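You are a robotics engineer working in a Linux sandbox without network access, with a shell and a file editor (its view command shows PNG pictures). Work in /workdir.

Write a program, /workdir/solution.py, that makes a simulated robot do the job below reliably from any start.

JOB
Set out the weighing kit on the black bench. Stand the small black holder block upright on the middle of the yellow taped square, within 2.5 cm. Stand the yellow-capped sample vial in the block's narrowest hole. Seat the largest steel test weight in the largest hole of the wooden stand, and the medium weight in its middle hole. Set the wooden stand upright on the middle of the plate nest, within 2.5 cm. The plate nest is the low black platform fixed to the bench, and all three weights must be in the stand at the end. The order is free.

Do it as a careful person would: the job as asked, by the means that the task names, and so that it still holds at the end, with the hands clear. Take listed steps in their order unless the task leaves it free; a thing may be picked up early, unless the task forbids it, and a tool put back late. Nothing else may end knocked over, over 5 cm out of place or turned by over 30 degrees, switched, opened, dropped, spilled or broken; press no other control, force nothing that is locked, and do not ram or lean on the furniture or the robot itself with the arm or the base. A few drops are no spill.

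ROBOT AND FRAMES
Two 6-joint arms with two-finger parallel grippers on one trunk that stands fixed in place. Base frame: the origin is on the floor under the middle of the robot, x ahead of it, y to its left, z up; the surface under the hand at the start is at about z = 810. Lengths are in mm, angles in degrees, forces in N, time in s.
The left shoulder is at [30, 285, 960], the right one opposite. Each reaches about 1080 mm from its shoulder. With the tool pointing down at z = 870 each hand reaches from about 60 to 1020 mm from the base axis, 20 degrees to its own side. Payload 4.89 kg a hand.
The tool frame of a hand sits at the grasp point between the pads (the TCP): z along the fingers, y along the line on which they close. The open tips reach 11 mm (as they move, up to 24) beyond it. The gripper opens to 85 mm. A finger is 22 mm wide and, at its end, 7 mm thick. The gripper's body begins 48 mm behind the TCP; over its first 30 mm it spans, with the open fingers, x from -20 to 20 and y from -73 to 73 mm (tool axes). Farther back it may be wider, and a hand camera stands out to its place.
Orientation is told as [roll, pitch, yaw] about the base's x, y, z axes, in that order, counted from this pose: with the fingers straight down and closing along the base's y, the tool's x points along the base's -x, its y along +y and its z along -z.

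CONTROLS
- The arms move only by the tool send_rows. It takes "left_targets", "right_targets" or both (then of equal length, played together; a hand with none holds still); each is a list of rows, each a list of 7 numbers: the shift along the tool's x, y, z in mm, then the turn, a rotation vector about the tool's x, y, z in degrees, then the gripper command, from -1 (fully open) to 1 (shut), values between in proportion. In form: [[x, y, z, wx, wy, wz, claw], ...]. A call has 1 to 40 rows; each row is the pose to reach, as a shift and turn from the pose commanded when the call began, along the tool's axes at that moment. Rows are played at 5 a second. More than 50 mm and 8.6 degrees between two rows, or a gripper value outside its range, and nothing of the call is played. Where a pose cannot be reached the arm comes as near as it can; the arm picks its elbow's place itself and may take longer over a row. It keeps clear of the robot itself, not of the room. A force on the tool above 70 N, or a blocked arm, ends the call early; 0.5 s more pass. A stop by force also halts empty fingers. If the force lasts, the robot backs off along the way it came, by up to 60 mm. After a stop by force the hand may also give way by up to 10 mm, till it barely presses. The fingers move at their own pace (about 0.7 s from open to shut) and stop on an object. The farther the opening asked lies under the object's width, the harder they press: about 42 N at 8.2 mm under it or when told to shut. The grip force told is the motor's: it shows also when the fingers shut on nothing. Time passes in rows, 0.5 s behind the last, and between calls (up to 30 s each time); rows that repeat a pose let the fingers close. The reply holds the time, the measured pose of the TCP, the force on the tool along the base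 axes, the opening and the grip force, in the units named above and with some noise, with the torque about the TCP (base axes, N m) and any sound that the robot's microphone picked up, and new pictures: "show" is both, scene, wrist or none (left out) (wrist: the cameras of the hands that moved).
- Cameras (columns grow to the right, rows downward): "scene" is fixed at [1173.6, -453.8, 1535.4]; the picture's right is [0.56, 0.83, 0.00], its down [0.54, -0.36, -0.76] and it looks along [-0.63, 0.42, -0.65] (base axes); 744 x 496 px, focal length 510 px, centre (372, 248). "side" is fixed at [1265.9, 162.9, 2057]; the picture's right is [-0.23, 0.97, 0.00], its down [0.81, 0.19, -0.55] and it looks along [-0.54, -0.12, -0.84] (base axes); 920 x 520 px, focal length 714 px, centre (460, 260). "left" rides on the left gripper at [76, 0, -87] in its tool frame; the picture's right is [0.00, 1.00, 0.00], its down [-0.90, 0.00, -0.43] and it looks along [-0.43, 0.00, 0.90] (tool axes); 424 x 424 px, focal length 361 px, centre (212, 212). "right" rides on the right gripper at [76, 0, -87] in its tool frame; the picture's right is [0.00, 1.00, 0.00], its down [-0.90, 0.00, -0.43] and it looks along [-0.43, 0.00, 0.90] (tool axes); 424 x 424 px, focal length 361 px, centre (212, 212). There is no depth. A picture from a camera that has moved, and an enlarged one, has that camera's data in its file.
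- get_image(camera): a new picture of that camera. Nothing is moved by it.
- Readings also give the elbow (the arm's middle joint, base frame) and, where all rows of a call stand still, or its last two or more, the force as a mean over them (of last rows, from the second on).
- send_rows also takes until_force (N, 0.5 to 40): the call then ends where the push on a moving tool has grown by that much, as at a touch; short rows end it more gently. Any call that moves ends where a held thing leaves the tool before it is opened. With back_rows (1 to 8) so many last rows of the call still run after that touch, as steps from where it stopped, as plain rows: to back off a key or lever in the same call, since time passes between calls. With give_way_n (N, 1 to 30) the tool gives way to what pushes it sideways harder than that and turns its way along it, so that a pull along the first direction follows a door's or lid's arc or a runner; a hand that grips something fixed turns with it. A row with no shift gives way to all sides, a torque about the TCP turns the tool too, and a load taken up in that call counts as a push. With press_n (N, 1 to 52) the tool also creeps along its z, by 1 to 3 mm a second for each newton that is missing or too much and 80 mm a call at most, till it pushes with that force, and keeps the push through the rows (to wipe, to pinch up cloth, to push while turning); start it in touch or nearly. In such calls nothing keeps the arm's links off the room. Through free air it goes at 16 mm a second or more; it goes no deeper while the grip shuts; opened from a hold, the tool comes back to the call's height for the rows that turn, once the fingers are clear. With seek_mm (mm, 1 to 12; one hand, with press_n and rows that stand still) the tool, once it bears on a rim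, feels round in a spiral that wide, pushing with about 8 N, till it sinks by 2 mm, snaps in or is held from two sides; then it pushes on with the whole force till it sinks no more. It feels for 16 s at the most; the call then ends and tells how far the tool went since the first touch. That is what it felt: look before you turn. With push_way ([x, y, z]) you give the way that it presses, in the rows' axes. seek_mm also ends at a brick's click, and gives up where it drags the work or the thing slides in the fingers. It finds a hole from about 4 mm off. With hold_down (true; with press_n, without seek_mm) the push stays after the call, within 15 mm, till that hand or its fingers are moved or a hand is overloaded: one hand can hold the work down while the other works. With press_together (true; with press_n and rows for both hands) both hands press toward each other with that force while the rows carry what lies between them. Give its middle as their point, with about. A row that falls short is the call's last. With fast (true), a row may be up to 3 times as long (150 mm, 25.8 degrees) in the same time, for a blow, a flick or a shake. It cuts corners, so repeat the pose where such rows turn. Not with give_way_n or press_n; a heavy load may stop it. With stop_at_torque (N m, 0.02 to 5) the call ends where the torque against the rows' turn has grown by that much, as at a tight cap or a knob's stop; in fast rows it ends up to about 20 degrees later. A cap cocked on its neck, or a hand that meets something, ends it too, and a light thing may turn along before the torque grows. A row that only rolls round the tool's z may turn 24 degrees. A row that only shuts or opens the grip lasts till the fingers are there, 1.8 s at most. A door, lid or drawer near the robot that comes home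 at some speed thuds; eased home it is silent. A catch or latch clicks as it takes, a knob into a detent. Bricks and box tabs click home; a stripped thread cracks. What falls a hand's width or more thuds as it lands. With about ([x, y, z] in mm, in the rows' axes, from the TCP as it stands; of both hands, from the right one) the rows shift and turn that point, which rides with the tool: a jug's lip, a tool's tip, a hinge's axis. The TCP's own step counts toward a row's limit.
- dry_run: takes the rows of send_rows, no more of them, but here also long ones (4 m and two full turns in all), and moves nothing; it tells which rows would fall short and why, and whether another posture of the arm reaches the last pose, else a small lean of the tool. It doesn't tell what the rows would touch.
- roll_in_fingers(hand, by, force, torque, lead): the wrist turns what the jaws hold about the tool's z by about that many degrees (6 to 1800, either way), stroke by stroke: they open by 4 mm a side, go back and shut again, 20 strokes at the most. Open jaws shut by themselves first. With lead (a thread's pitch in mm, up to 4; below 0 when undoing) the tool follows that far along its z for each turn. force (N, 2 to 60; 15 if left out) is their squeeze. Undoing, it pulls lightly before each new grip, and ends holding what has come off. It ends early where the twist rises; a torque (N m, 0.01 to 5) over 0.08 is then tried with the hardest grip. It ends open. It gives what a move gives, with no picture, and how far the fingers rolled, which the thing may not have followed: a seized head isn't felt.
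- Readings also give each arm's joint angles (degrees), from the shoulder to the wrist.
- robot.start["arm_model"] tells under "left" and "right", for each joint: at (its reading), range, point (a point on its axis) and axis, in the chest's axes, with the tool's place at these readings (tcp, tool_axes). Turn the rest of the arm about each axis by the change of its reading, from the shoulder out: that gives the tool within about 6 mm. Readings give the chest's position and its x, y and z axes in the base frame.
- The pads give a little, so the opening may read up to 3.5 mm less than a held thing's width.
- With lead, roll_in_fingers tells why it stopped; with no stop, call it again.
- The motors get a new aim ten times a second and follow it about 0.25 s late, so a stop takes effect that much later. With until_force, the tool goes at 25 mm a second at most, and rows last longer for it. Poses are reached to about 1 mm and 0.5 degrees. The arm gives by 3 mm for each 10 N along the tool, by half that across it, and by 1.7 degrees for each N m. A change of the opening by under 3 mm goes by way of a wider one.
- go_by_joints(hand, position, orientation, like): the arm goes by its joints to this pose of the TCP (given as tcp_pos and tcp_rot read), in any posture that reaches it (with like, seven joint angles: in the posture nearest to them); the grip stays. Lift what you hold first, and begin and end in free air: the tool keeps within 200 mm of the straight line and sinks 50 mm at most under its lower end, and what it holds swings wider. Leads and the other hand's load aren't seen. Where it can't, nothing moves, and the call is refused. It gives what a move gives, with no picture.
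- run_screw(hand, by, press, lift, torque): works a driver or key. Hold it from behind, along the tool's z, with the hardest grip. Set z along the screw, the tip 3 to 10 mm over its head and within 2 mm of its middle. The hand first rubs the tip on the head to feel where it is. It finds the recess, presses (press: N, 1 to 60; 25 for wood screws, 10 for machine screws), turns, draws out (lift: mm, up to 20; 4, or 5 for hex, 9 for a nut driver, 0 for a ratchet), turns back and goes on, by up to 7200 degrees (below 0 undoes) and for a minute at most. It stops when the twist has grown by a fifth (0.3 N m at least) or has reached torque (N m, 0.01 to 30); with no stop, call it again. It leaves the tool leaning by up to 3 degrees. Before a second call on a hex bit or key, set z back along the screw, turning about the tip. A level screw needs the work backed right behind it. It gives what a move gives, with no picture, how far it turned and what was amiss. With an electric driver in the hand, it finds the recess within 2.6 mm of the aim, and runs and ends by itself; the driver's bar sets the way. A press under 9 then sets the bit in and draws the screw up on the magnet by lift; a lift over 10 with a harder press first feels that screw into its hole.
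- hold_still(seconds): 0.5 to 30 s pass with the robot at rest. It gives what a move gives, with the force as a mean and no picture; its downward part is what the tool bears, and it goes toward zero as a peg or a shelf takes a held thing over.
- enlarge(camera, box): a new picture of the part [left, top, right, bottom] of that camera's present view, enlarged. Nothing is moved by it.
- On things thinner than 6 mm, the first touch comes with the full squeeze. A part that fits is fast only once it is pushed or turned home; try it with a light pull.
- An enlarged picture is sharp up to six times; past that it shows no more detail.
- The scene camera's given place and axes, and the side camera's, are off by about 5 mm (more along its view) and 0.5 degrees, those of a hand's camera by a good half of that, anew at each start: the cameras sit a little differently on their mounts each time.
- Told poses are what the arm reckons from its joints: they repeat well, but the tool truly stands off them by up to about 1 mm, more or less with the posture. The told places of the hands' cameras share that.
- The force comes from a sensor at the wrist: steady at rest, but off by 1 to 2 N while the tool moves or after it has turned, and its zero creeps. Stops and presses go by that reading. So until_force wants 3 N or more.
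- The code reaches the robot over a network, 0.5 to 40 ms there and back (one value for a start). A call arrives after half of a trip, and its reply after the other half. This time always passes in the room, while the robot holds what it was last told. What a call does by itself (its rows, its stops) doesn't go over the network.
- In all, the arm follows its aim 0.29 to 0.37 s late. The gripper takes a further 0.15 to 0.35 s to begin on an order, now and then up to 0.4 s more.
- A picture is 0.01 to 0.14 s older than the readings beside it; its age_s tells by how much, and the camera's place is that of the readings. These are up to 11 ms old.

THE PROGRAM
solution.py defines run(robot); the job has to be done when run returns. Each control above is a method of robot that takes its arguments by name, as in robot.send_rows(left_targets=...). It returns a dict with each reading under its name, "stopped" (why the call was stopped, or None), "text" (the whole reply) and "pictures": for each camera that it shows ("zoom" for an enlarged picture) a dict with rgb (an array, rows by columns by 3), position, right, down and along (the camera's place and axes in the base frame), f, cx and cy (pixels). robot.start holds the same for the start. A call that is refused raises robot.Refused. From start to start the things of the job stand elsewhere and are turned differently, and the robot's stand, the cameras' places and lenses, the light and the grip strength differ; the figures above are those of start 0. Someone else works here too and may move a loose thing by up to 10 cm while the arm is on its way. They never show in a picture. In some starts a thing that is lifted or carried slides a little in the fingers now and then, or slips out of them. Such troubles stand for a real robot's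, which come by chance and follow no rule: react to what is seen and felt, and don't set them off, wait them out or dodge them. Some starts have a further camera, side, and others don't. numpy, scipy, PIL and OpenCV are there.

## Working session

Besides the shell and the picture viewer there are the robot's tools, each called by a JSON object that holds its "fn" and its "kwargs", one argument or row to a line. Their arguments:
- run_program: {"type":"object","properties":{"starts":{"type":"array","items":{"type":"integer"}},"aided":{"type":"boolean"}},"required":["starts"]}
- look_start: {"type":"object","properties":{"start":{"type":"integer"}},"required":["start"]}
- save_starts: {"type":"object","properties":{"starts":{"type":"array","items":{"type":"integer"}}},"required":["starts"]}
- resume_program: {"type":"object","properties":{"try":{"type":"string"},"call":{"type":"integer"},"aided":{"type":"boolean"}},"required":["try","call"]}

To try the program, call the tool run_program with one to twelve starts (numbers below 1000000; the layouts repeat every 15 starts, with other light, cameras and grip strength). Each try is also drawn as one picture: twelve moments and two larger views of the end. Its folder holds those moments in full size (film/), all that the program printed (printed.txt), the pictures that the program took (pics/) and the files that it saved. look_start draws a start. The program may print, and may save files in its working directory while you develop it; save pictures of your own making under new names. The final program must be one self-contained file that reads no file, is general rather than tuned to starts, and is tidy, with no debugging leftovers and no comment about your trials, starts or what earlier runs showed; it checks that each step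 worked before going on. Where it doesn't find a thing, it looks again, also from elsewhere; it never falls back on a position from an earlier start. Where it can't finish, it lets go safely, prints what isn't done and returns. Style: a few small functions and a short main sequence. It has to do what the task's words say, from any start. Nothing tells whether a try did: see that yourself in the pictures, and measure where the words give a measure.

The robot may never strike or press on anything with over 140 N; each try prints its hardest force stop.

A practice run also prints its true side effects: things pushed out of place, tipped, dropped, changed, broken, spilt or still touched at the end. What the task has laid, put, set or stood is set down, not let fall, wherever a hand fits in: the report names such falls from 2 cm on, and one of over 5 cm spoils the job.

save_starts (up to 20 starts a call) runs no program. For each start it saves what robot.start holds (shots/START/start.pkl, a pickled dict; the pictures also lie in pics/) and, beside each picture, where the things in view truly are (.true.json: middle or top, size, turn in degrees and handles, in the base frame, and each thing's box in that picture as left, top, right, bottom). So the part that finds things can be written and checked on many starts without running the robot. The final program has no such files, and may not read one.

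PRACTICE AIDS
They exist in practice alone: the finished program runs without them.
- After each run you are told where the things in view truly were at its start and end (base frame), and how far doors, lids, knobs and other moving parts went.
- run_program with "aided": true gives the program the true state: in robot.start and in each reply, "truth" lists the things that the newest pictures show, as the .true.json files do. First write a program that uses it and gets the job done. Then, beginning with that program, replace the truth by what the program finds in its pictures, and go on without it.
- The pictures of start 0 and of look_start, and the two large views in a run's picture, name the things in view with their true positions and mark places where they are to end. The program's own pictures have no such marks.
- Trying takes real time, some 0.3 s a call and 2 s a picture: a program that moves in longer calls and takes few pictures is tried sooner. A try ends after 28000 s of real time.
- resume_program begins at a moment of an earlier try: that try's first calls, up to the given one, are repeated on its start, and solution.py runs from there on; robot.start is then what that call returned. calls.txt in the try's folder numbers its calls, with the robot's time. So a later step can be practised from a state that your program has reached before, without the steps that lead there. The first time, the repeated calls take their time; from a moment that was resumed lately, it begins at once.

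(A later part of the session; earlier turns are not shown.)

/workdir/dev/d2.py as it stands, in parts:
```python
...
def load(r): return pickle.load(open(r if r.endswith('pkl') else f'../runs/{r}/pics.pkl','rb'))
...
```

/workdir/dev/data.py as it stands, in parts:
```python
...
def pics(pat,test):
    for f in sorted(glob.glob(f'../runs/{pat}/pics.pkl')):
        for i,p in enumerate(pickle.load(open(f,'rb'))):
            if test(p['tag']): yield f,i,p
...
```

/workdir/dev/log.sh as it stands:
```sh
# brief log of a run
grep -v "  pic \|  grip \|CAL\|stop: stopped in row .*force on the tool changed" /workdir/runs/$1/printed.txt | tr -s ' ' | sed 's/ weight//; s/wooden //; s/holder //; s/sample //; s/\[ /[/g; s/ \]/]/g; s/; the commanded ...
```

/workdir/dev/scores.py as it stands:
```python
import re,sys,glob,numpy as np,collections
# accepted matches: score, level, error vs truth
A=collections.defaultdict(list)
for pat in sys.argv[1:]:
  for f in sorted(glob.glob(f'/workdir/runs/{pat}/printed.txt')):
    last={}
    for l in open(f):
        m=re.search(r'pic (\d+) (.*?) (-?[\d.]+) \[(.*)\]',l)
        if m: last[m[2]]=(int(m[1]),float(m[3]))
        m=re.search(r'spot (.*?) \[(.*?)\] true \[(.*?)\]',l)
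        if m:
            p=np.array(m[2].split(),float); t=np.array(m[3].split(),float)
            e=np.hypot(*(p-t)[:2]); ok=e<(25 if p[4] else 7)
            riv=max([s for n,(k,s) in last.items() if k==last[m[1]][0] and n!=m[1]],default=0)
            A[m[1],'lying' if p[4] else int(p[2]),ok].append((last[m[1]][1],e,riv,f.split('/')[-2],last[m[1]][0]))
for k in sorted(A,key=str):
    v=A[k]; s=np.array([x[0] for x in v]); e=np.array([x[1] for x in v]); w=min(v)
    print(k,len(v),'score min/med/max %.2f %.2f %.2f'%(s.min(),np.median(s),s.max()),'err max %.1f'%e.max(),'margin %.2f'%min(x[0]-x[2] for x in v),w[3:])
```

{"fn": "run_program", "kwargs": {
  "starts": [0,1,2,3,4,5],
  "aided": true
}}

```text
start 0: the program ran to its end; ended at 314 s after 217 calls; force stops 0; side effects: none; picture: runs/010_start0/film.png
truly, at the start (base frame, mm): vial holder block middle [918.0, -108.0, 836.0], turned 175.0 degrees; yellow taped square top [492.0, -60.0, 810.0], turned -90.0 degrees; sample vial middle [503.0, -148.0, 833.0], turned -125.0 degrees; holder block narrow hole top [929.0, -123.0, 835.0], turned 175.0 degrees; hundred gram test weight middle [427.0, -66.0, 829.0], turned 64.0 degrees; 100 gram hole of the stand top [244.0, 50.0, 816.0], turned -90.0 degrees; fifty gram test weight middle [266.0, 254.0, 825.0], turned -52.0 degrees; 50 gram hole of the stand top [244.0, 15.0, 816.0], turned -90.0 degrees; test weight stand middle [244.0, 18.0, 818.0], turned -90.0 degrees; plate nest top [734.0, 104.0, 839.0], turned -90.0 degrees; sample vial middle [400.0, 270.0, 836.0], turned -71.0 degrees; sample vial middle [400.0, 310.0, 836.0], turned -102.0 degrees; vial rack middle [370.0, 260.0, 824.0], turned -90.0 degrees; microplate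 lid middle [357.0, 90.0, 823.0], turned -90.0 degrees; microplate middle [357.0, 90.0, 817.0], turned -90.0 degrees; sample vial middle [340.0, 310.0, 836.0], turned -104.0 degrees
truly, at the end (base frame, mm): vial holder block middle [493.0, -60.0, 836.0], turned 180.0 degrees; yellow taped square top [492.0, -60.0, 810.0], turned -90.0 degrees; sample vial middle [506.0, -74.0, 858.0], turned -128.0 degrees; holder block narrow hole top [506.0, -73.0, 835.0], turned 180.0 degrees; hundred gram test weight middle [738.0, 136.0, 864.0], turned 154.0 degrees; 100 gram hole of the stand top [738.0, 135.0, 845.0], turned -90.0 degrees; fifty gram test weight middle [738.0, 100.0, 860.0], turned -142.0 degrees; 50 gram hole of the stand top [738.0, 100.0, 845.0], turned -90.0 degrees; test weight stand middle [738.0, 103.0, 847.0], turned -90.0 degrees; plate nest top [734.0, 104.0, 839.0], turned -90.0 degrees
truly, parts that move: front clamp jaw slides from -1 (shut) to 3 (open) mm: -1.1 at the start, -1.1 to -1.1 on the way, -1.1 at the end; rear clamp jaw slides from -1 (shut) to 3 (open) mm: -1.1 at the start, -1.1 to -1.1 on the way, -1.1 at the end; emergency stop slides from 0 (shut) to 6 (open) mm: 0 at the start, 0 to 0 on the way, 0 at the end

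start 1: the program ran to its end; ended at 537 s after 360 calls; force stops 0; side effects: none; picture: runs/010_start1/film.png
truly, at the start (base frame, mm): vial holder block middle [864.0, -151.0, 836.0], turned 40.0 degrees; yellow taped square top [492.0, -10.0, 810.0], turned -90.0 degrees; sample vial middle [499.0, -196.0, 833.0], turned -35.0 degrees; holder block narrow hole top [846.0, -149.0, 835.0], turned 40.0 degrees; hundred gram test weight middle [425.0, -70.0, 829.0], turned -21.0 degrees; 100 gram hole of the stand top [272.0, 24.0, 816.0], turned -90.0 degrees; fifty gram test weight middle [351.0, 152.0, 825.0], turned 88.0 degrees; 50 gram hole of the stand top [272.0, -11.0, 816.0], turned -90.0 degrees; test weight stand middle [272.0, -8.0, 818.0], turned -90.0 degrees; plate nest top [734.0, 154.0, 839.0], turned -90.0 degrees; sample vial middle [535.0, 291.0, 836.0], turned -71.0 degrees; sample vial middle [535.0, 331.0, 836.0], turned -102.0 degrees; vial rack middle [505.0, 281.0, 824.0], turned -90.0 degrees; sample vial middle [475.0, 331.0, 836.0], turned -104.0 degrees; front clamp jaw middle [830.0, 163.0, 925.0], slid to -1.1 (shut -1.0, open 3.0); clamp valve middle [655.0, 468.0, 862.0], turned to 0.0 degrees (shut 0.0, open 90.0)
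truly, at the end (base frame, mm): vial holder block middle [492.0, -10.0, 836.0], turned 44.0 degrees; yellow taped square top [492.0, -10.0, 810.0], turned -90.0 degrees; sample vial middle [474.0, -9.0, 858.0], turned -34.0 degrees; holder block narrow hole top [473.0, -9.0, 835.0], turned 44.0 degrees; hundred gram test weight middle [736.0, 184.0, 864.0], turned 68.0 degrees; 100 gram hole of the stand top [736.0, 184.0, 845.0], turned -90.0 degrees; fifty gram test weight middle [293.0, 192.0, 819.0], turned -118.0 degrees; 50 gram hole of the stand top [736.0, 149.0, 845.0], turned -90.0 degrees; test weight stand middle [736.0, 152.0, 847.0], turned -90.0 degrees; plate nest top [734.0, 154.0, 839.0], turned -90.0 degrees
truly, parts that move: front clamp jaw slides from -1 (shut) to 3 (open) mm: -1.1 at the start, -1.1 to -1.1 on the way, -1.1 at the end; clamp valve turns from 0 (shut) to 90 (open) degrees: 0 at the start, 0 to 0 on the way, 0 at the end; rear clamp jaw slides from -1 (shut) to 3 (open) mm: -1.1 at the start, -1.1 to -1.1 on the way, -1.1 at the end; emergency stop slides from 0 (shut) to 6 (open) mm: 0 at the start, 0 to 0 on the way, 0 at the end

start 2: the program ran to its end; ended at 303 s after 217 calls; force stops 0; side effects: none; picture: runs/010_start2/film.png
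truly, at the start (base frame, mm): vial holder block middle [819.0, 8.0, 836.0], turned -56.0 degrees; yellow taped square top [492.0, 40.0, 810.0], turned -90.0 degrees; sample vial middle [284.0, -244.0, 833.0], turned 163.0 degrees; holder block narrow hole top [823.0, 26.0, 835.0], turned -56.0 degrees; hundred gram test weight middle [429.0, -1.0, 829.0], turned 160.0 degrees; 100 gram hole of the stand top [253.0, 97.0, 816.0], turned -90.0 degrees; fifty gram test weight middle [262.0, 246.0, 825.0], turned 141.0 degrees; 50 gram hole of the stand top [253.0, 62.0, 816.0], turned -90.0 degrees; test weight stand middle [253.0, 65.0, 818.0], turned -90.0 degrees; plate nest top [735.0, 203.0, 839.0], turned -90.0 degrees; emergency stop middle [731.0, 515.0, 899.0], slid to 0.0 (shut 0.0, open 6.0); clamp valve middle [655.0, 518.0, 862.0], turned to 0.0 degrees (shut 0.0, open 90.0); air pump switch middle [655.0, 578.0, 862.0], turned to 0.0 degrees (shut 0.0, open 90.0); sample vial middle [480.0, 410.0, 836.0], turned -102.0 degrees; sample vial middle [480.0, 370.0, 836.0], turned -71.0 degrees; front clamp jaw middle [830.0, 213.0, 925.0], slid to -1.1 (shut -1.0, open 3.0)
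truly, at the end (base frame, mm): vial holder block middle [492.0, 40.0, 836.0], turned -45.0 degrees; yellow taped square top [492.0, 40.0, 810.0], turned -90.0 degrees; sample vial middle [493.0, 58.0, 858.0], turned 165.0 degrees; holder block narrow hole top [493.0, 58.0, 835.0], turned -45.0 degrees; hundred gram test weight middle [737.0, 235.0, 864.0], turned -126.0 degrees; 100 gram hole of the stand top [736.0, 234.0, 845.0], turned -90.0 degrees; fifty gram test weight middle [736.0, 198.0, 860.0], turned 171.0 degrees; 50 gram hole of the stand top [736.0, 199.0, 845.0], turned -90.0 degrees; test weight stand middle [736.0, 202.0, 847.0], turned -90.0 degrees; plate nest top [735.0, 203.0, 839.0], turned -90.0 degrees
truly, parts that move: emergency stop slides from 0 (shut) to 6 (open) mm: 0 at the start, 0 to 0 on the way, 0 at the end; clamp valve turns from 0 (shut) to 90 (open) degrees: 0 at the start, 0 to 0 on the way, 0 at the end; air pump switch turns from 0 (shut) to 90 (open) degrees: 0 at the start, 0 to 0 on the way, 0 at the end; front clamp jaw slides from -1 (shut) to 3 (open) mm: -1.1 at the start, -1.1 to -1.1 on the way, -1.1 at the end; rear clamp jaw slides from -1 (shut) to 3 (open) mm: -1.1 at the start, -1.1 to -1.1 on the way, -1.1 at the end

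start 3: the program ran to its end; ended at 296 s after 216 calls; force stops 0; side effects: none; picture: runs/010_start3/film.png
truly, at the start (base frame, mm): vial holder block middle [787.0, -50.0, 836.0], turned -167.0 degrees; yellow taped square top [492.0, 40.0, 810.0], turned -90.0 degrees; sample vial middle [452.0, -78.0, 833.0], turned -65.0 degrees; holder block narrow hole top [802.0, -60.0, 835.0], turned -167.0 degrees; hundred gram test weight middle [317.0, -164.0, 829.0], turned -162.0 degrees; 100 gram hole of the stand top [279.0, 19.0, 816.0], turned -90.0 degrees; fifty gram test weight middle [258.0, 205.0, 825.0], turned -62.0 degrees; 50 gram hole of the stand top [279.0, -16.0, 816.0], turned -90.0 degrees; test weight stand middle [279.0, -13.0, 818.0], turned -90.0 degrees; plate nest top [735.0, 203.0, 839.0], turned -90.0 degrees; glass vial middle [851.0, 213.0, 962.0], turned -60.0 degrees; front clamp jaw middle [830.0, 213.0, 925.0], slid to -1.1 (shut -1.0, open 3.0); rear clamp jaw middle [873.0, 213.0, 925.0], slid to -1.1 (shut -1.0, open 3.0); microplate lid middle [408.0, 190.0, 823.0], turned -90.0 degrees; microplate middle [408.0, 190.0, 817.0], turned -90.0 degrees; vial clamp module middle [858.0, 213.0, 875.0], turned -90.0 degrees
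truly, at the end (base frame, mm): vial holder block middle [492.0, 40.0, 836.0], turned -165.0 degrees; yellow taped square top [492.0, 40.0, 810.0], turned -90.0 degrees; sample vial middle [507.0, 30.0, 858.0], turned -64.0 degrees; holder block narrow hole top [508.0, 30.0, 835.0], turned -165.0 degrees; hundred gram test weight middle [737.0, 234.0, 864.0], turned 108.0 degrees; 100 gram hole of the stand top [737.0, 235.0, 845.0], turned -90.0 degrees; fifty gram test weight middle [737.0, 199.0, 860.0], turned 30.0 degrees; 50 gram hole of the stand top [737.0, 200.0, 845.0], turned -90.0 degrees; test weight stand middle [737.0, 203.0, 847.0], turned -90.0 degrees; plate nest top [735.0, 203.0, 839.0], turned -90.0 degrees
truly, parts that move: front clamp jaw slides from -1 (shut) to 3 (open) mm: -1.1 at the start, -1.1 to -1.1 on the way, -1.1 at the end; rear clamp jaw slides from -1 (shut) to 3 (open) mm: -1.1 at the start, -1.1 to -1.1 on the way, -1.1 at the end; emergency stop slides from 0 (shut) to 6 (open) mm: 0 at the start, 0 to 0 on the way, 0 at the end

start 4: the program ran to its end; ended at 328 s after 211 calls; force stops 0; side effects: none; picture: runs/010_start4/film.png
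truly, at the start (base frame, mm): vial holder block middle [944.0, -114.0, 836.0], turned 139.0 degrees; yellow taped square top [492.0, 90.0, 810.0], turned -90.0 degrees; sample vial middle [448.0, -286.0, 833.0], turned -127.0 degrees; holder block narrow hole top [944.0, -133.0, 835.0], turned 139.0 degrees; hundred gram test weight middle [372.0, -2.0, 829.0], turned -79.0 degrees; 100 gram hole of the stand top [314.0, 117.0, 816.0], turned -90.0 degrees; fifty gram test weight middle [228.0, 175.0, 825.0], turned -32.0 degrees; 50 gram hole of the stand top [314.0, 82.0, 816.0], turned -90.0 degrees; test weight stand middle [314.0, 85.0, 818.0], turned -90.0 degrees; plate nest top [735.0, 253.0, 839.0], turned -90.0 degrees; glass vial middle [851.0, 263.0, 962.0], turned -60.0 degrees; front clamp jaw middle [830.0, 263.0, 925.0], slid to -1.1 (shut -1.0, open 3.0); emergency stop middle [731.0, 565.0, 899.0], slid to 0.0 (shut 0.0, open 6.0); clamp valve middle [655.0, 568.0, 862.0], turned to 0.0 degrees (shut 0.0, open 90.0); rear clamp jaw middle [873.0, 263.0, 925.0], slid to -1.1 (shut -1.0, open 3.0); sample vial middle [455.0, 420.0, 836.0], turned -71.0 degrees
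truly, at the end (base frame, mm): vial holder block middle [492.0, 89.0, 836.0], turned 136.0 degrees; yellow taped square top [492.0, 90.0, 810.0], turned -90.0 degrees; sample vial middle [492.0, 70.0, 858.0], turned -127.0 degrees; holder block narrow hole top [492.0, 71.0, 835.0], turned 136.0 degrees; hundred gram test weight middle [735.0, 286.0, 864.0], turned -170.0 degrees; 100 gram hole of the stand top [736.0, 287.0, 845.0], turned -91.0 degrees; fifty gram test weight middle [734.0, 253.0, 860.0], turned -123.0 degrees; 50 gram hole of the stand top [735.0, 252.0, 845.0], turned -91.0 degrees; test weight stand middle [735.0, 255.0, 847.0], turned -91.0 degrees; plate nest top [735.0, 253.0, 839.0], turned -90.0 degrees
truly, parts that move: front clamp jaw slides from -1 (shut) to 3 (open) mm: -1.1 at the start, -1.1 to -1.1 on the way, -1.1 at the end; emergency stop slides from 0 (shut) to 6 (open) mm: 0 at the start, 0 to 0 on the way, 0 at the end; clamp valve turns from 0 (shut) to 90 (open) degrees: 0 at the start, 0 to 0 on the way, 0 at the end; rear clamp jaw slides from -1 (shut) to 3 (open) mm: -1.1 at the start, -1.1 to -1.1 on the way, -1.1 at the end; balance calibrate key slides from 0 (shut) to 2 (open) mm: -0 at the start, -0 to -0 on the way, -0 at the end

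start 5: the program ran to its end; ended at 430 s after 273 calls; force stops 0; side effects: none; picture: runs/010_start5/film.png
truly, at the start (base frame, mm): vial holder block middle [1027.0, 44.0, 836.0], turned 147.0 degrees; yellow taped square top [492.0, 190.0, 810.0], turned -90.0 degrees; sample vial middle [498.0, -83.0, 833.0], turned -51.0 degrees; holder block narrow hole top [1030.0, 26.0, 835.0], turned 147.0 degrees; hundred gram test weight middle [497.0, -20.0, 829.0], turned -157.0 degrees; 100 gram hole of the stand top [368.0, 180.0, 816.0], turned -90.0 degrees; fifty gram test weight middle [329.0, 228.0, 825.0], turned -17.0 degrees; 50 gram hole of the stand top [368.0, 145.0, 816.0], turned -90.0 degrees; test weight stand middle [368.0, 148.0, 818.0], turned -90.0 degrees; plate nest top [735.0, 353.0, 839.0], turned -90.0 degrees; microplate lid middle [492.0, 314.0, 823.0], turned -90.0 degrees; sample vial middle [535.0, 494.0, 836.0], turned -71.0 degrees; vial rack middle [505.0, 484.0, 824.0], turned -90.0 degrees; microplate middle [492.0, 314.0, 817.0], turned -90.0 degrees; sample vial middle [475.0, 534.0, 836.0], turned -104.0 degrees; sample vial middle [535.0, 534.0, 836.0], turned -102.0 degrees
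truly, at the end (base frame, mm): vial holder block middle [492.0, 186.0, 836.0], turned 134.0 degrees; yellow taped square top [492.0, 190.0, 810.0], turned -90.0 degrees; sample vial middle [491.0, 167.0, 858.0], turned -51.0 degrees; holder block narrow hole top [491.0, 167.0, 835.0], turned 134.0 degrees; hundred gram test weight middle [736.0, 384.0, 864.0], turned -13.0 degrees; 100 gram hole of the stand top [735.0, 384.0, 845.0], turned -91.0 degrees; fifty gram test weight middle [735.0, 349.0, 860.0], turned -78.0 degrees; 50 gram hole of the stand top [735.0, 349.0, 845.0], turned -91.0 degrees; test weight stand middle [735.0, 352.0, 847.0], turned -91.0 degrees; plate nest top [735.0, 353.0, 839.0], turned -90.0 degrees
truly, parts that move: front clamp jaw slides from -1 (shut) to 3 (open) mm: -1.1 at the start, -1.1 to -1.1 on the way, -1.1 at the end; rear clamp jaw slides from -1 (shut) to 3 (open) mm: -1.1 at the start, -1.1 to -1.1 on the way, -1.1 at the end; emergency stop slides from 0 (shut) to 6 (open) mm: 0 at the start, 0 to 0 on the way, 0 at the end; balance calibrate key slides from 0 (shut) to 2 (open) mm: -0 at the start, -0 to -0 on the way, -0 at the end; balance tare key slides from 0 (shut) to 2 (open) mm: -0 at the start, -0 to -0 on the way, -0 at the end
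```

```bash
cd /workdir; rm -rf runs/*/pics; sh dev/log.sh 010_start1 | awk '{k=$0; sub(/^\[[0-9]+ [0-9]+s\]/,"",k); if (k!=p) print; p=k}'; echo; sh dev/log.sh 010_start5 | grep -v " spot [a-z ]* \["; python3 dev/scores.py '010*'
```

```text
[24 43s] spot medium [349.2 152.3 810. 0. 0.] true [351. 152. 810. 88. 0.]
[27 49s] spot stand [270.8 -7.1 810. 269.7 0.] true [272. -8. 810. -90. 0.]
[34 49s] spot largest [423.4 -69.8 810. 0. 0.] true [425. -70. 810. -21. 0.]
[38 55s] spot vial [497.8 -196.4 810. 0. 0.] true [499. -196. 810. -35. 0.]
[58 79s] spot plate nest [735.9 153.7 810. 270.3 0.] true [734. 154. 810. -90. 0.]
[61 83s] spot block [863.4 -150. 810. 40.6 0.] true [864. -151. 810. 40. 0.]
[65 87s] spot largest [424.8 -69.2 810. 0. 0.] true [425. -70. 810. -21. 0.]
[65 87s] PLAN largest right [424.8 -69.2 847.4 0. 0.] [0. 0. 37.4 0. 0.]
[69 98s] spot largest [424.9 -69.5 810. 0. 0.] true [425. -70. 810. -21. 0.]
[78 116s] spot stand [271.3 -7.4 810. 269.7 0.] true [272. -8. 810. -90. 0.]
[83 128s] stop: stopped in row 3 (right hand): it sank and bears again, or is held from two sides
[83 128s] LOWERED largest off [0.2 -0.6 0.5] open 22.0 36.2 F [0.3 -1.2 -0.3] true [271. 25. 816. 68. 0.]
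[88 134s] spot stand [271.1 -6.8 810. 270.1 0.] true [272. -8. 810. -90. 0.]
[92 134s] spot largest NO true [271. 25. 816. 68. 0.]
[95 138s] spot largest [270.4 24.9 816. 0. 0.] true [271. 25. 816. 68. 0.]
[99 141s] spot medium [350.1 152.7 810. 0. 0.] true [351. 152. 810. 88. 0.]
[99 141s] PLAN medium left [350.1 152.7 846.5 0. 0.] [0. 0. 36.5 0. 0.]
[103 153s] spot medium [350.8 152.5 810. 0. 0.] true [351. 152. 810. 88. 0.]
[110 168s] stop: stopped in row 9 (left hand): the held thing left the tool
[110 168s] TRAVEL left [308.4 56.7 932.8 -47.6 0.1] [271.1 -27.2 946.7 -89.9 0.] [38.1 -1.5 0. 123.9 122.3 90.4 -9.4] .0, -379.9, 1371.9]
left joints allow a turn about the tool's z of: [160.0, -180.0]
chest position: [-0.3, -0.1, 959.9]
chest axes: [[1.0, -0.0001, 0.0], [0.0001, 1.0, 0.0001], [0.0, -0.0001, 1.0]]
stopped in row 9 (left hand): the held thing left the tool
the left arm was stopped on its way
[118 174s] spot medium [338.3 116.7 819. 170.3 90.] true [324. 118. 808. 80. 90.]
[118 174s] PLAN medium left [311.6 121.2 838.4 -9.7 -35.] [-19.4 0. 27. 180. 55.]
[121 180s] spot medium [338.6 116.1 819. 169.4 90.] true [324. 118. 808. 80. 90.]
the medium is not in the fingers
[134 200s] spot medium [293.6 193.1 819. 344. 90.] true [309. 188. 808. -108. 90.]
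[134 200s] PLAN medium right [319.6 185.7 838.4 164. -35.] [-19.4 0. 27. 180. 55.]
[138 215s] spot medium [294. 193.5 819. 341.4 90.] true [309. 188. 808. -108. 90.]
[145 235s] TRAVEL right [296.2 193.3 909. 161.2 35.3] [289.9 194.9 909. 161.4 55.] [69.4 32. 0. 91.4 124.7 125.3 -92.2] t hand out of reach, approache
right joints allow a turn about the tool's z of: [160.0, -80.0]
chest position: [-0.2, 0.0, 959.9]
chest axes: [[1.0, 0.0, 0.0], [0.0, 1.0, 0.0], [0.0, 0.0, 1.0]]
[146 236s] TRAVEL right [296.2 193.3 908.9 161.2 35.3] [289.9 194.9 909. 161.4 55.] [69.4 32. 0. 91.4 124.7 125.2 -92.2] ght hand out of reach, approa
right joints allow a turn about the tool's z of: [160.0, -80.0]
chest position: [-0.2, 0.0, 959.9]
chest axes: [[1.0, 0.0, 0.0], [0.0, 1.0, 0.0], [0.0, 0.0, 1.0]]
the right arm was stopped on its way
[152 240s] spot medium [306. 185.5 819. 151.1 90.] true [293. 192. 810. -118. 90.]
no room to take the medium
[156 247s] spot stand [271.3 -7.3 810. 270.1 0.] true [272. -8. 810. -90. 0.]
[158 247s] spot small [271.7 -40.7 816. 0. 0.] true [272. -42. 816. -90. 0.]
[160 247s] spot stand [271.3 -7.3 810. 270.1 0.] true [272. -8. 810. -90. 0.]
[160 247s] PLAN stand left [271.3 2.7 835.3 -89.9 0.] [-10. 0. 25.3 0. 0.]
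[164 259s] spot stand [271.4 -6.5 810. 270.5 0.] true [272. -8. 810. -90. 0.]
[174 282s] LOWERED stand off [0. -0.4 0.5] open 42.0 31.5 F [-0.5 -0.2 0.5] true [736. 152. 839. -90. 0.]
[179 287s] spot stand [735.5 152.8 839. 270.1 0.] true [736. 152. 839. -90. 0.]
[183 291s] spot block [863.9 -150. 810. 40. 0.] true [864. -151. 810. 40. 0.]
[183 291s] PLAN block left [858.1 -143. 854.3 130. 25.] [0. 9.2 44.3 90. 25.]
[187 307s] spot block [864.1 -150.3 810. 40.1 0.] true [864. -151. 810. 40. 0.]
[195 323s] stop: stopped in row 1 (left hand): the held thing left the tool
[195 323s] LOWERED block off [-0.1 -0.8 72.3] open 37.2 0.2 F [-0.6 0.3 0.] true [510. -17. 810. 45. 0.]
[201 328s] spot block [509.9 -16.7 810. 45. 0.] true [510. -17. 810. 45. 0.]
[201 328s] PLAN block right [509.9 -16.7 850.9 45. 0.] [0. 0. 40.9 0. 0.]
[205 342s] spot block [509. -17.6 810. 45.1 0.] true [510. -17. 810. 45. 0.]
[211 354s] stop: stopped in row 10 (right hand): the held thing left the tool
the block is not in the fingers
[217 359s] spot block [475.1 -23.6 810. 45.4 0.] true [475. -24. 810. 46. 0.]
[217 359s] PLAN block right [475.1 -23.6 851.7 -44.6 0.] [0. 0. 41.7 270. 0.]
[220 366s] spot block [474.4 -23.1 810. 45.5 0.] true [475. -24. 810. 46. 0.]
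[230 386s] LOWERED block off [-0.2 0.5 0.7] open 46.0 36.1 F [0. -0.1 1.5] true [492. -10. 810. 45. 0.]
[235 391s] spot block [491.3 -9.5 810. 44.6 0.] true [492. -10. 810. 45. 0.]
[239 394s] spot vial [499. -195.9 810. 0. 0.] true [499. -196. 810. -35. 0.]
[239 394s] PLAN vial right [499. -195.9 861.5 0. 0.] [0. 0. 51.5 0. 0.]
[242 399s] spot vial [498.6 -196. 810. 0. 0.] true [499. -196. 810. -35. 0.]
[251 414s] spot block [491.7 -9.9 810. 44.6 0.] true [492. -10. 810. 45. 0.]
[256 439s] stop: stopped in row 3 (right hand): it sank and bears again, or is held from two sides
[256 439s] LOWERED vial off [-0. 0.1 0.6] open 14.4 25.2 F [-0.3 -0.4 0.8] true [474. -9. 836. -34. 0.]
[261 445s] spot block [491. -9.7 810. 44.1 0.] true [492. -10. 810. 44. 0.]
[263 445s] spot vial [473.9 -8.6 835. 0. 0.] true [474. -9. 835. -34. 0.]
[267 449s] spot stand [735.5 152. 839. 269.7 0.] true [736. 152. 839. -90. 0.]
[269 449s] spot largest [735.9 184.5 845. 0. 0.] true [736. 184. 845. 68. 0.]
[273 453s] spot medium [305.9 185.6 819. 151.1 90.] true [293. 192. 810. -118. 90.]
no room to take the medium
[275 453s] spot medium [305.8 185.7 819. 151.1 90.] true [293. 192. 810. -118. 90.]
no room to take the medium
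[277 453s] spot medium [305.9 185.7 819. 151.2 90.] true [293. 192. 810. -118. 90.]
no room to take the medium
[279 453s] spot medium [305.8 185.7 819. 151.2 90.] true [293. 192. 810. -118. 90.]
no room to take the medium
[283 469s] spot stand [735.6 152.1 839. 269.7 0.] true [736. 152. 839. -90. 0.]
[285 469s] spot small [735.5 119.6 845. 0. 0.] true [736. 118. 845. -90. 0.]
[287 469s] spot stand [735.5 152.1 839. 269.7 0.] true [736. 152. 839. -90. 0.]
[291 474s] spot block [491.5 -9.4 810. 44.3 0.] true [492. -10. 810. 44. 0.]
[293 474s] spot block [491.5 -9.4 810. 44.4 0.] true [492. -10. 810. 44. 0.]
[295 474s] spot vial [474.1 -8.5 835. 0. 0.] true [474. -9. 835. -34. 0.]
[299 478s] spot stand [735.4 152.1 839. 269.7 0.] true [736. 152. 839. -90. 0.]
[301 478s] spot largest [735.6 184.6 845. 0. 0.] true [736. 184. 845. 68. 0.]
[305 482s] spot medium [305.6 185.4 819. 151.3 90.] true [293. 192. 810. -118. 90.]
no room to take the medium
[307 482s] spot medium [305.7 185.3 819. 151.1 90.] true [293. 192. 810. -118. 90.]
no room to take the medium
[309 482s] spot medium [305.7 185.4 819. 151.2 90.] true [293. 192. 810. -118. 90.]
no room to take the medium
[311 482s] spot medium [305.7 185.4 819. 151.2 90.] true [293. 192. 810. -118. 90.]
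no room to take the medium
[315 497s] spot stand [735.5 152.2 839. 269.7 0.] true [736. 152. 839. -90. 0.]
[317 497s] spot small [735.4 119.8 845. 0. 0.] true [736. 118. 845. -90. 0.]
[319 497s] spot stand [735.6 152.1 839. 269.7 0.] true [736. 152. 839. -90. 0.]
[323 501s] spot block [491.6 -9.3 810. 44.4 0.] true [492. -10. 810. 44. 0.]
[325 501s] spot block [491.6 -9.4 810. 44.3 0.] true [492. -10. 810. 44. 0.]
[327 501s] spot vial [473.8 -8.4 835. 0. 0.] true [474. -9. 835. -34. 0.]
[331 505s] spot stand [735.6 152.1 839. 269.7 0.] true [736. 152. 839. -90. 0.]
[333 505s] spot largest [736. 184.5 845. 0. 0.] true [736. 184. 845. 68. 0.]
[337 510s] spot medium [306.2 185.5 819. 151.2 90.] true [293. 192. 810. -118. 90.]
no room to take the medium
[339 510s] spot medium [306.2 185.4 819. 151.1 90.] true [293. 192. 810. -118. 90.]
no room to take the medium
[341 510s] spot medium [306.2 185.5 819. 151.1 90.] true [293. 192. 810. -118. 90.]
no room to take the medium
[343 510s] spot medium [306.2 185.5 819. 151.1 90.] true [293. 192. 810. -118. 90.]
no room to take the medium
[347 527s] spot stand [735.4 152.1 839. 269.7 0.] true [736. 152. 839. -90. 0.]
[349 527s] spot small [735.3 119.8 845. 0. 0.] true [736. 118. 845. -90. 0.]
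[351 527s] spot stand [735.4 152.1 839. 269.7 0.] true [736. 152. 839. -90. 0.]
[355 531s] spot block [491.5 -9.2 810. 44.3 0.] true [492. -10. 810. 44. 0.]
[357 531s] spot block [491.6 -9.3 810. 44.2 0.] true [492. -10. 810. 44. 0.]
[359 531s] spot vial [474.1 -8.4 835. 0. 0.] true [474. -9. 835. -34. 0.]
Not done: medium
 

[62 87s] PLAN largest right [496.1 -19.2 847.4 -45. 0.] [0. 0. 37.4 315. 0.]
[67 98s] spot largest NO true [487. 71. 810. -155. 0.]
[70 101s] spot largest NO true [487. 71. 810. -155. 0.]
[75 104s] PLAN largest left [485.8 70.1 847.4 0. 0.] [0. 0. 37.4 0. 0.]
[86 130s] stop: stopped in row 13 (left hand): the held thing left the tool
[86 130s] TRAVEL left [390. 151.7 941.2 73.5 -0.2] [367.2 168.7 946.7 89.9 0.] [20.9 -4.5 0. 125.3 120.8 90.2 94.4] 81.0, 1372.8]
left joints allow a turn about the tool's z of: [260.0, -80.0]
chest position: [0.5, -0.3, 960.1]
chest axes: [[1.0, 0.0003, -0.0006], [-0.0003, 1.0, 0.0002], [0.0006, -0.0002, 1.0]]
stopped in row 13 (left hand): the held thing left the tool
the left arm was stopped on its way
[93 136s] PLAN largest left [459. 96.2 838.3 141.1 -35.] [-17.3 0. 27. 180. 55.]
[96 144s] TRAVEL left [438.3 112.8 946.5 141.1 -0.3] [486.7 75.2 898.3 142.5 -35.] [23.1 4. 0. 115.7 119.4 89.9 164.2] : 85.2
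right_grasp_force: 0.1
right_joint angles: [-18.7, -13.6, 0.0, 73.1, 59.1, 89.8, -18.6]
right_elbow: [-33.1, -380.9, 1372.8]
left joints allow a turn about the tool's z of: [340.0, -10.0]
chest position: [0.1, -0.1, 960.1]
chest axes: [[1.0, 0.0, 0.0001], [0.0, 1.0, 0.0], [-0.0001, 0.0, 1.0]]
the left arm has no clear way
[104 157s] PLAN largest right [459.6 96.4 838.3 142.7 -35.] [-17.3 0. 27. 180. 55.]
[118 199s] LOWERED largest off [-0.3 0.2 -0.5] open 22.0 26.2 F [-0.3 0.2 0.6] true [453. 100. 810. -103. 0.]
[123 204s] PLAN largest left [451.8 99.4 847.4 0. 0.] [0. 0. 37.4 0. 0.]
[140 241s] LOWERED largest off [0.6 -0.4 0.4] open 21.7 31.6 F [0. 0.7 1.] true [368. 180. 816. -13. 1.]
[145 247s] PLAN medium left [328.8 228.1 846.5 -30. 0.] [0. 0. 36.5 330. 0.]
[161 278s] LOWERED medium off [0.1 0.5 -0.5] open 17.7 26.6 F [0.1 -0.4 1.] true [368. 145. 816. -77. 0.]
[174 284s] spot small NO true [368. 114. 816. -90. 0.]
[179 288s] PLAN stand left [368. 158.4 835.3 89.9 0.] [-10. 0. 25.3 180. 0.]
[192 317s] LOWERED stand off [-0.2 -0.1 -0.1] open 41.9 25.8 F [0.6 0.3 -3.] true [735. 352. 839. -91. 0.]
[201 327s] PLAN block left [1015.8 51.5 853.4 147.6 35.] [12. 0. 43.4 0. 35.]
[213 352s] LOWERED block off [-0.2 -0.3 8.3] open 50.8 26.8 F [0.9 -0.6 0.4] true [492. 188. 810. 135. 2.]
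[222 361s] PLAN vial right [497.7 -82.4 861.5 0. 0.] [0. 0. 51.5 0. 0.]
[240 404s] stop: stopped in row 3 (right hand): it sank and bears again, or is held from two sides
[240 404s] LOWERED vial off [-2.4 -0.8 0.5] open 14.3 25.2 F [-1. -0.2 0.4] true [491. 167. 836. -50. 2.]
The weighing kit is set out.
 
('holder block', 810, np.True_) 56 score min/med/max 0.64 0.84 0.96 err max 1.8 margin 0.64 ('010_start3', 88)
('largest weight', 'lying', np.True_) 4 score min/med/max 0.83 0.90 0.92 err max 20.6 margin 0.22 ('010_start5', 54)
('largest weight', 810, np.True_) 21 score min/med/max 0.72 0.86 0.96 err max 1.8 margin 0.08 ('010_start2', 46)
('largest weight', 816, np.True_) 5 score min/med/max 0.49 0.62 0.69 err max 1.2 margin 0.49 ('010_start0', 53)
('largest weight', 845, np.True_) 8 score min/med/max 0.66 0.69 0.83 err max 1.3 margin 0.66 ('010_start1', 178)
('medium weight', 'lying', np.True_) 17 score min/med/max 0.64 0.87 0.90 err max 16.2 margin 0.10 ('010_start1', 73)
('medium weight', 810, np.True_) 18 score min/med/max 0.71 0.87 0.93 err max 1.8 margin 0.03 ('010_start4', 48)
('medium weight', 816, np.True_) 5 score min/med/max 0.61 0.68 0.72 err max 1.4 margin 0.61 ('010_start5', 79)
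('medium weight', 845, np.True_) 5 score min/med/max 0.71 0.74 0.83 err max 1.6 margin 0.71 ('010_start3', 99)
('plate nest', 810, np.True_) 6 score min/med/max 0.74 0.81 0.83 err max 3.9 margin 0.74 ('010_start5', 29)
('sample vial', 810, np.True_) 18 score min/med/max 0.90 0.94 0.98 err max 1.5 margin 0.90 ('010_start4', 78)
('sample vial', 835, np.True_) 14 score min/med/max 0.68 0.85 0.93 err max 1.5 margin 0.68 ('010_start5', 111)
('small weight', 816, np.True_) 6 score min/med/max 0.62 0.68 0.86 err max 1.3 margin 0.62 ('010_start4', 60)
('small weight', 845, np.True_) 8 score min/med/max 0.65 0.68 0.76 err max 2.1 margin 0.65 ('010_start1', 192)
('wooden stand', 810, np.True_) 45 score min/med/max 0.62 0.73 0.86 err max 2.0 margin 0.62 ('010_start2', 72)
('wooden stand', 839, np.True_) 35 score min/med/max 0.56 0.80 0.87 err max 2.7 margin 0.56 ('010_start2', 74)
```

```bash
cd /workdir; grep -n "^\[1[2-4][0-9] " runs/010_start1/printed.txt | grep -v "  pic" | tr -s ' ' | cut -c1-160; sed -n '143,147p' runs/010_start1/calls.txt | cut -c1-400; python3 -c "
import pickle;s=pickle.load(open('shots/1/start.pkl','rb'));m=s['arm_model']
for k in ('left','right'):
  print(k,m[k])
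"; python3 - <<'EOF'
import pickle
P=pickle.load(open('/workdir/runs/010_start1/pics.pkl','rb'))
print([(i,p['n'],p['tag'][:6]) for i,p in enumerate(P) if 86<p['n']<156])
EOF
```

```text
104:[121 180s] spot medium weight [338.6 116.1 819. 169.4 90. ] true [324. 118. 808. 80. 90.]
105:[123 187s] grip 40 40.0 [278. 127.3 898.1 -10.8 -35. ]
106:[126 194s] grip 9 8.4 [311.4 121. 837.6 -10.4 -35.1]
107:[127 195s] grip 34 34.4 [311.4 121. 837.6 -10.4 -35.1]
116:[134 200s] spot medium weight [293.6 193.1 819. 344. 90. ] true [ 309. 188. 808. -108. 90.]
117:[134 200s] PLAN medium weight right [319.6 185.7 838.4 164. -35. ] [-19.4 0. 27. 180. 55. ]
122:[138 215s] spot medium weight [294. 193.5 819. 341.4 90. ] true [ 309. 188. 808. -108. 90.]
123:[140 222s] grip 40 40.4 [352.5 173.6 898.3 161.3 -35.1]
124:[143 229s] grip 9 18.0 [319.9 184.1 838. 161.8 -35.1]
125:[145 235s] TRAVEL right [296.2 193.3 909. 161.2 35.3] [289.9 194.9 909. 161.4 55. ] [ 69.4 32. 0. 91.4 124.7 125.3 -92.2] t hand out of reach, approached as
129:[146 236s] TRAVEL right [296.2 193.3 908.9 161.2 35.3] [289.9 194.9 909. 161.4 55. ] [ 69.4 32. 0. 91.4 124.7 125.2 -92.2] ght hand out of reach, approached
133:[147 237s] grip 34 33.6 [296.2 193.2 909.5 161.2 35.3]
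143 228.8 s send_rows
144 231.7 s send_rows
145 234.6 s send_rows
146 235.6 s send_rows
147 237.1 s send_rows
left {'at': [2.4, 8.58, 0.0, 94.66, 103.3, 89.99, 2.4], 'range': [[-170.0, 170.0], [-95.0, 112.0], [0.0, 0.0], [2.0, 164.0], [-66.0, 273.0], [-170.0, 170.0], [-175.0, 175.0]], 'point': [[60.0, 420.0, 0.0], [54.2, 282.1, 0.0], [54.2, 282.1, 0.0], [123.1, 410.3, 420.2], [504.3, 394.4, 330.5], [499.0, 267.5, 330.5], [599.0, 263.3, 230.6]], 'axis': [[0.0, 0.0, -1.0], [0.0419, 0.9991, 0.0], [0.0, 0.0, 0.0], [0.0419, 0.9991, 0.0], [-0.0419, -0.9991, 0.0], [0.9991, -0.0419, 0.001], [-0.001, 0.0002, 1.0]], 'slides': [False, False, False, False, False, False, False], 'tcp': [599.2, 263.3, 88.5], 'tool_axes': [[-1.0, 0.0, -0.001], [0.0, 1.0, -0.0002], [0.001, -0.0002, -1.0]]}
right {'at': [-1.49, -2.49, 0.0, 101.01, 98.52, 89.95, -1.35], 'range': [[-170.0, 170.0], [-95.0, 112.0], [0.0, 0.0], [2.0, 164.0], [-66.0, 273.0], [-170.0, 170.0], [-175.0, 175.0]], 'point': [[60.0, -420.0, 0.0], [63.6, -282.0, 0.0], [63.6, -282.0, 0.0], [41.7, -412.5, 424.6], [429.3, -422.6, 366.5], [432.6, -295.6, 366.5], [532.5, -298.2, 266.5]], 'axis': [[0.0, 0.0, 1.0], [0.026, 0.9997, 0.0], [0.0, 0.0, 0.0], [0.026, 0.9997, 0.0], [-0.026, -0.9997, 0.0], [-0.9997, 0.026, 0.0], [0.0, 0.0009, -1.0]], 'slides': [False, False, False, False, False, False, False], 'tcp': [532.5, -298.0, 124.5], 'tool_axes': [[-1.0, 0.0025, 0.0], [0.0025, 1.0, 0.0009], [0.0, 0.0009, -1.0]]}
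[(49, 87, 'full'), (50, 88, 'wooden'), (51, 89, 'full'), (52, 90, 'larges'), (53, 91, 'larges'), (54, 92, 'larges'), (55, 94, 'full'), (56, 95, 'larges'), (57, 96, 'full'), (58, 98, 'full'), (59, 99, 'medium'), (60, 102, 'full'), (61, 103, 'medium'), (62, 114, 'full'), (63, 115, 'medium'), (64, 116, 'medium'), (65, 117, 'medium'), (66, 118, 'medium'), (67, 120, 'full'), (68, 121, 'medium'), (69, 130, 'full'), (70, 131, 'medium'), (71, 132, 'medium'), (72, 133, 'medium'), (73, 134, 'medium'), (74, 137, 'full'), (75, 138, 'medium'), (76, 150, 'full'), (77, 151, 'medium'), (78, 152, 'medium'), (79, 153, 'full'), (80, 155, 'full')]
```

View /workdir/runs/010_start1/film.png

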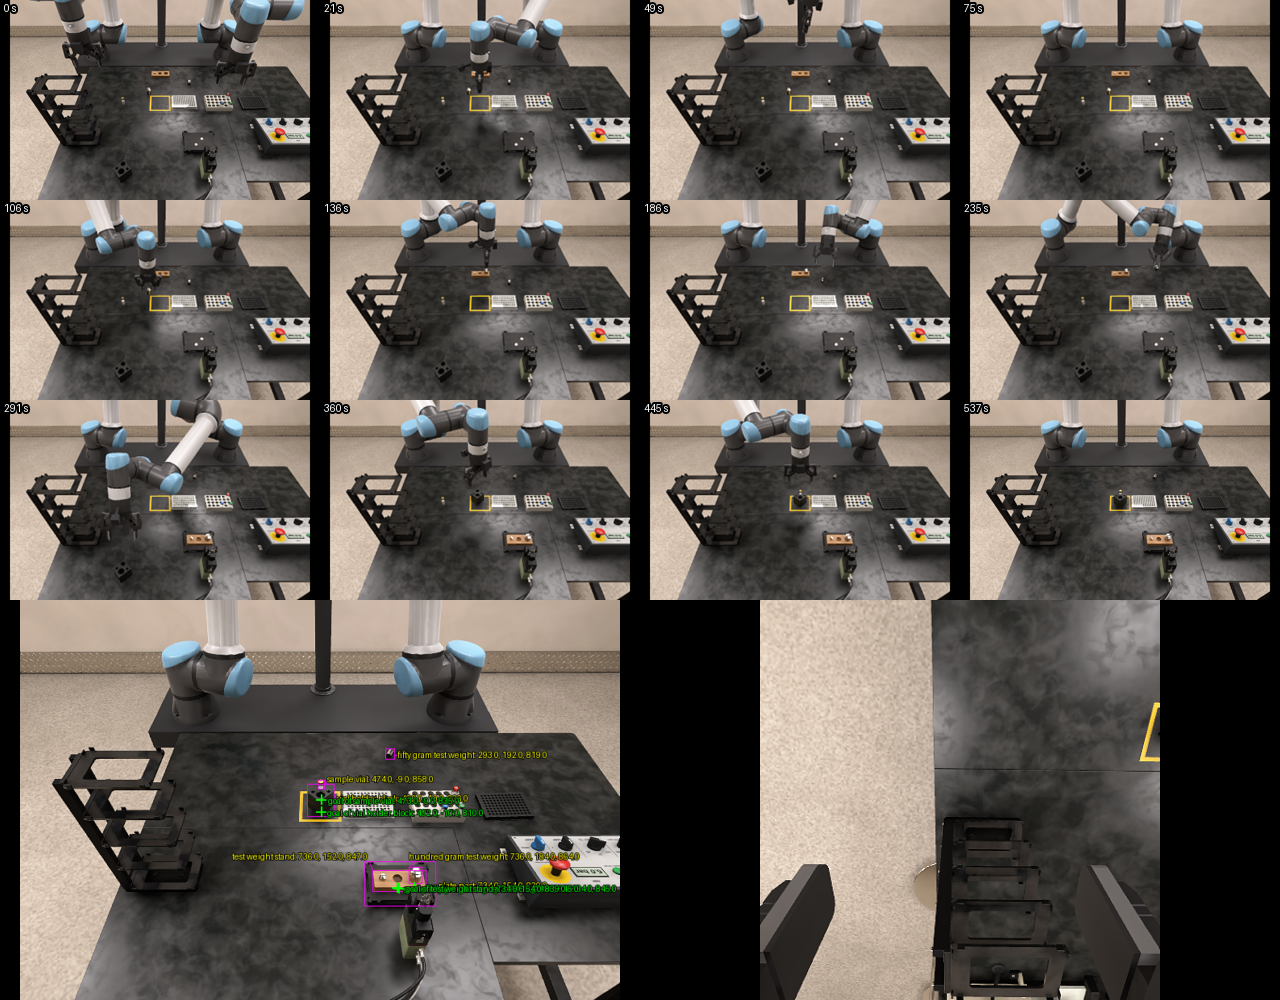

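```bash
cd /workdir; cat > solution.py <<'EOF'
import pickle
def run(robot):
    P=[]
    def look():
        r=robot.get_image(camera='left'); P.append(r['pictures']['left'])
        print(r['time_s'],r['left_tcp_pos'],r['left_opening'],[(t['centre'],t['yaw'],t.get('tilt')) for t in r['truth'] if t['name'].startswith('fifty')])
    look()
    for o in (30,24,9):
        robot.send_rows(left_targets=[[0]*6+[1-2*o/85]]*2); look()
    pickle.dump(P,open('pics.pkl','wb'))
EOF
```

```text
(no output)
```

{"fn": "resume_program", "kwargs": {
  "try": "010_start1",
  "call": 125,
  "aided": true
}}

```text
start 1: the program crashed; ended at 192 s after 1 calls; force stops 0; side effects: none; picture: runs/011_start1/film.png
truly, at the start (base frame, mm): vial holder block middle [864.0, -151.0, 836.0], turned 40.0 degrees; yellow taped square top [492.0, -10.0, 810.0], turned -90.0 degrees; sample vial middle [499.0, -196.0, 833.0], turned -35.0 degrees; holder block narrow hole top [846.0, -149.0, 835.0], turned 40.0 degrees; hundred gram test weight middle [425.0, -70.0, 829.0], turned -21.0 degrees; 100 gram hole of the stand top [272.0, 24.0, 816.0], turned -90.0 degrees; fifty gram test weight middle [351.0, 152.0, 825.0], turned 88.0 degrees; 50 gram hole of the stand top [272.0, -11.0, 816.0], turned -90.0 degrees; test weight stand middle [272.0, -8.0, 818.0], turned -90.0 degrees; plate nest top [734.0, 154.0, 839.0], turned -90.0 degrees; sample vial middle [535.0, 291.0, 836.0], turned -71.0 degrees; sample vial middle [535.0, 331.0, 836.0], turned -102.0 degrees; vial rack middle [505.0, 281.0, 824.0], turned -90.0 degrees; sample vial middle [475.0, 331.0, 836.0], turned -104.0 degrees; front clamp jaw middle [830.0, 163.0, 925.0], slid to -1.1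 (shut -1.0, open 3.0); clamp valve middle [655.0, 468.0, 862.0], turned to 0.0 degrees (shut 0.0, open 90.0)
truly, at the end (base frame, mm): vial holder block middle [864.0, -151.0, 836.0], turned 40.0 degrees; yellow taped square top [492.0, -10.0, 810.0], turned -90.0 degrees; sample vial middle [499.0, -196.0, 833.0], turned -35.0 degrees; holder block narrow hole top [846.0, -149.0, 835.0], turned 40.0 degrees; hundred gram test weight middle [271.0, 25.0, 835.0], turned 68.0 degrees; 100 gram hole of the stand top [271.0, 24.0, 816.0], turned -90.0 degrees; fifty gram test weight middle [309.0, 188.0, 819.0], turned -108.0 degrees; 50 gram hole of the stand top [272.0, -11.0, 816.0], turned -90.0 degrees; test weight stand middle [272.0, -8.0, 818.0], turned -90.0 degrees; plate nest top [734.0, 154.0, 839.0], turned -90.0 degrees; twenty gram test weight middle [272.0, -42.0, 827.0], turned -90.0 degrees; microplate lid middle [492.0, 111.0, 823.0], turned -90.0 degrees; microplate middle [492.0, 111.0, 817.0], turned -90.0 degrees; vial rack middle [505.0, 281.0, 824.0], turned -90.0 degrees; sample vial middle [475.0, 331.0, 836.0], turned -104.0 degrees; sample vial middle [535.0, 291.0, 836.0], turned -71.0 degrees
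truly, parts that move: front clamp jaw slides from -1 (shut) to 3 (open) mm: -1.1 at the start, -1.1 to -1.1 on the way, -1.1 at the end; clamp valve turns from 0 (shut) to 90 (open) degrees: 0 at the start, 0 to 0 on the way, 0 at the end; rear clamp jaw slides from -1 (shut) to 3 (open) mm: -1.1 at the start, -1.1 to -1.1 on the way, -1.1 at the end; emergency stop slides from 0 (shut) to 6 (open) mm: 0 at the start, 0 to 0 on the way, 0 at the end
Traceback (most recent call last):
  File "solution.py", line 7, in run
    look()
    ~~~~^^
  File "solution.py", line 6, in look
    print(r['time_s'],r['left_tcp_pos'],r['left_opening'],[(t['centre'],t['yaw'],t.get('tilt')) for t in r['truth'] if t['name'].startswith('fifty')])
          ~^^^^^^^^^^
KeyError: 'time_s'
```

```bash
cd /workdir; cat > solution.py <<'EOF'
def run(robot):
    pass
EOF
```

```text
(no output)
```

{"fn": "resume_program", "kwargs": {
  "try": "010_start1",
  "call": 123,
  "aided": true
}}

```text
start 1: the program ran to its end; ended at 187 s after 0 calls; force stops 0; side effects: none; picture: runs/012_start1/film.png
truly, at the start (base frame, mm): vial holder block middle [864.0, -151.0, 836.0], turned 40.0 degrees; yellow taped square top [492.0, -10.0, 810.0], turned -90.0 degrees; sample vial middle [499.0, -196.0, 833.0], turned -35.0 degrees; holder block narrow hole top [846.0, -149.0, 835.0], turned 40.0 degrees; hundred gram test weight middle [425.0, -70.0, 829.0], turned -21.0 degrees; 100 gram hole of the stand top [272.0, 24.0, 816.0], turned -90.0 degrees; fifty gram test weight middle [351.0, 152.0, 825.0], turned 88.0 degrees; 50 gram hole of the stand top [272.0, -11.0, 816.0], turned -90.0 degrees; test weight stand middle [272.0, -8.0, 818.0], turned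 -90.0 degrees; plate nest top [734.0, 154.0, 839.0], turned -90.0 degrees; sample vial middle [535.0, 291.0, 836.0], turned -71.0 degrees; sample vial middle [535.0, 331.0, 836.0], turned -102.0 degrees; vial rack middle [505.0, 281.0, 824.0], turned -90.0 degrees; sample vial middle [475.0, 331.0, 836.0], turned -104.0 degrees; front clamp jaw middle [830.0, 163.0, 925.0], slid to -1.1 (shut -1.0, open 3.0); clamp valve middle [655.0, 468.0, 862.0], turned to 0.0 degrees (shut 0.0, open 90.0)
truly, at the end (base frame, mm): vial holder block middle [864.0, -151.0, 836.0], turned 40.0 degrees; yellow taped square top [492.0, -10.0, 810.0], turned -90.0 degrees; sample vial middle [499.0, -196.0, 833.0], turned -35.0 degrees; holder block narrow hole top [846.0, -149.0, 835.0], turned 40.0 degrees; hundred gram test weight middle [271.0, 25.0, 835.0], turned 68.0 degrees; 100 gram hole of the stand top [271.0, 24.0, 816.0], turned -90.0 degrees; fifty gram test weight middle [324.0, 118.0, 819.0], turned 80.0 degrees; 50 gram hole of the stand top [272.0, -11.0, 816.0], turned -90.0 degrees; test weight stand middle [272.0, -8.0, 818.0], turned -90.0 degrees; plate nest top [734.0, 154.0, 839.0], turned -90.0 degrees; twenty gram test weight middle [272.0, -42.0, 827.0], turned -90.0 degrees; microplate lid middle [492.0, 111.0, 823.0], turned -90.0 degrees; microplate middle [492.0, 111.0, 817.0], turned -90.0 degrees; vial rack middle [505.0, 281.0, 824.0], turned -90.0 degrees; sample vial middle [475.0, 331.0, 836.0], turned -104.0 degrees; sample vial middle [535.0, 291.0, 836.0], turned -71.0 degrees
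truly, parts that move: front clamp jaw slides from -1 (shut) to 3 (open) mm: -1.1 at the start, -1.1 to -1.1 on the way, -1.1 at the end; clamp valve turns from 0 (shut) to 90 (open) degrees: 0 at the start, 0 to 0 on the way, 0 at the end; rear clamp jaw slides from -1 (shut) to 3 (open) mm: -1.1 at the start, -1.1 to -1.1 on the way, -1.1 at the end; emergency stop slides from 0 (shut) to 6 (open) mm: 0 at the start, 0 to 0 on the way, 0 at the end
```

```bash
cd /workdir; cat > solution.py <<'EOF'
import pickle, numpy as np
def run(robot):
    P=[]
    def look(r):
        P.append(r['pictures']['left'])
        print(r['left_tcp_pos'],r['left_wrist_force'],[(t['centre'],t['yaw'],t.get('tilt')) for t in r['truth'] if t['name'].startswith('fifty')])
    d=np.array([-6.2,0,68.9])
    for k in range(8):
        look(robot.send_rows(left_targets=[[*(d/8*f),0,0,0,1-80/85] for f in (.5,1,1)],show='wrist'))
    pickle.dump(P,open('pics.pkl','wb'))
EOF
```

```text
(no output)
```

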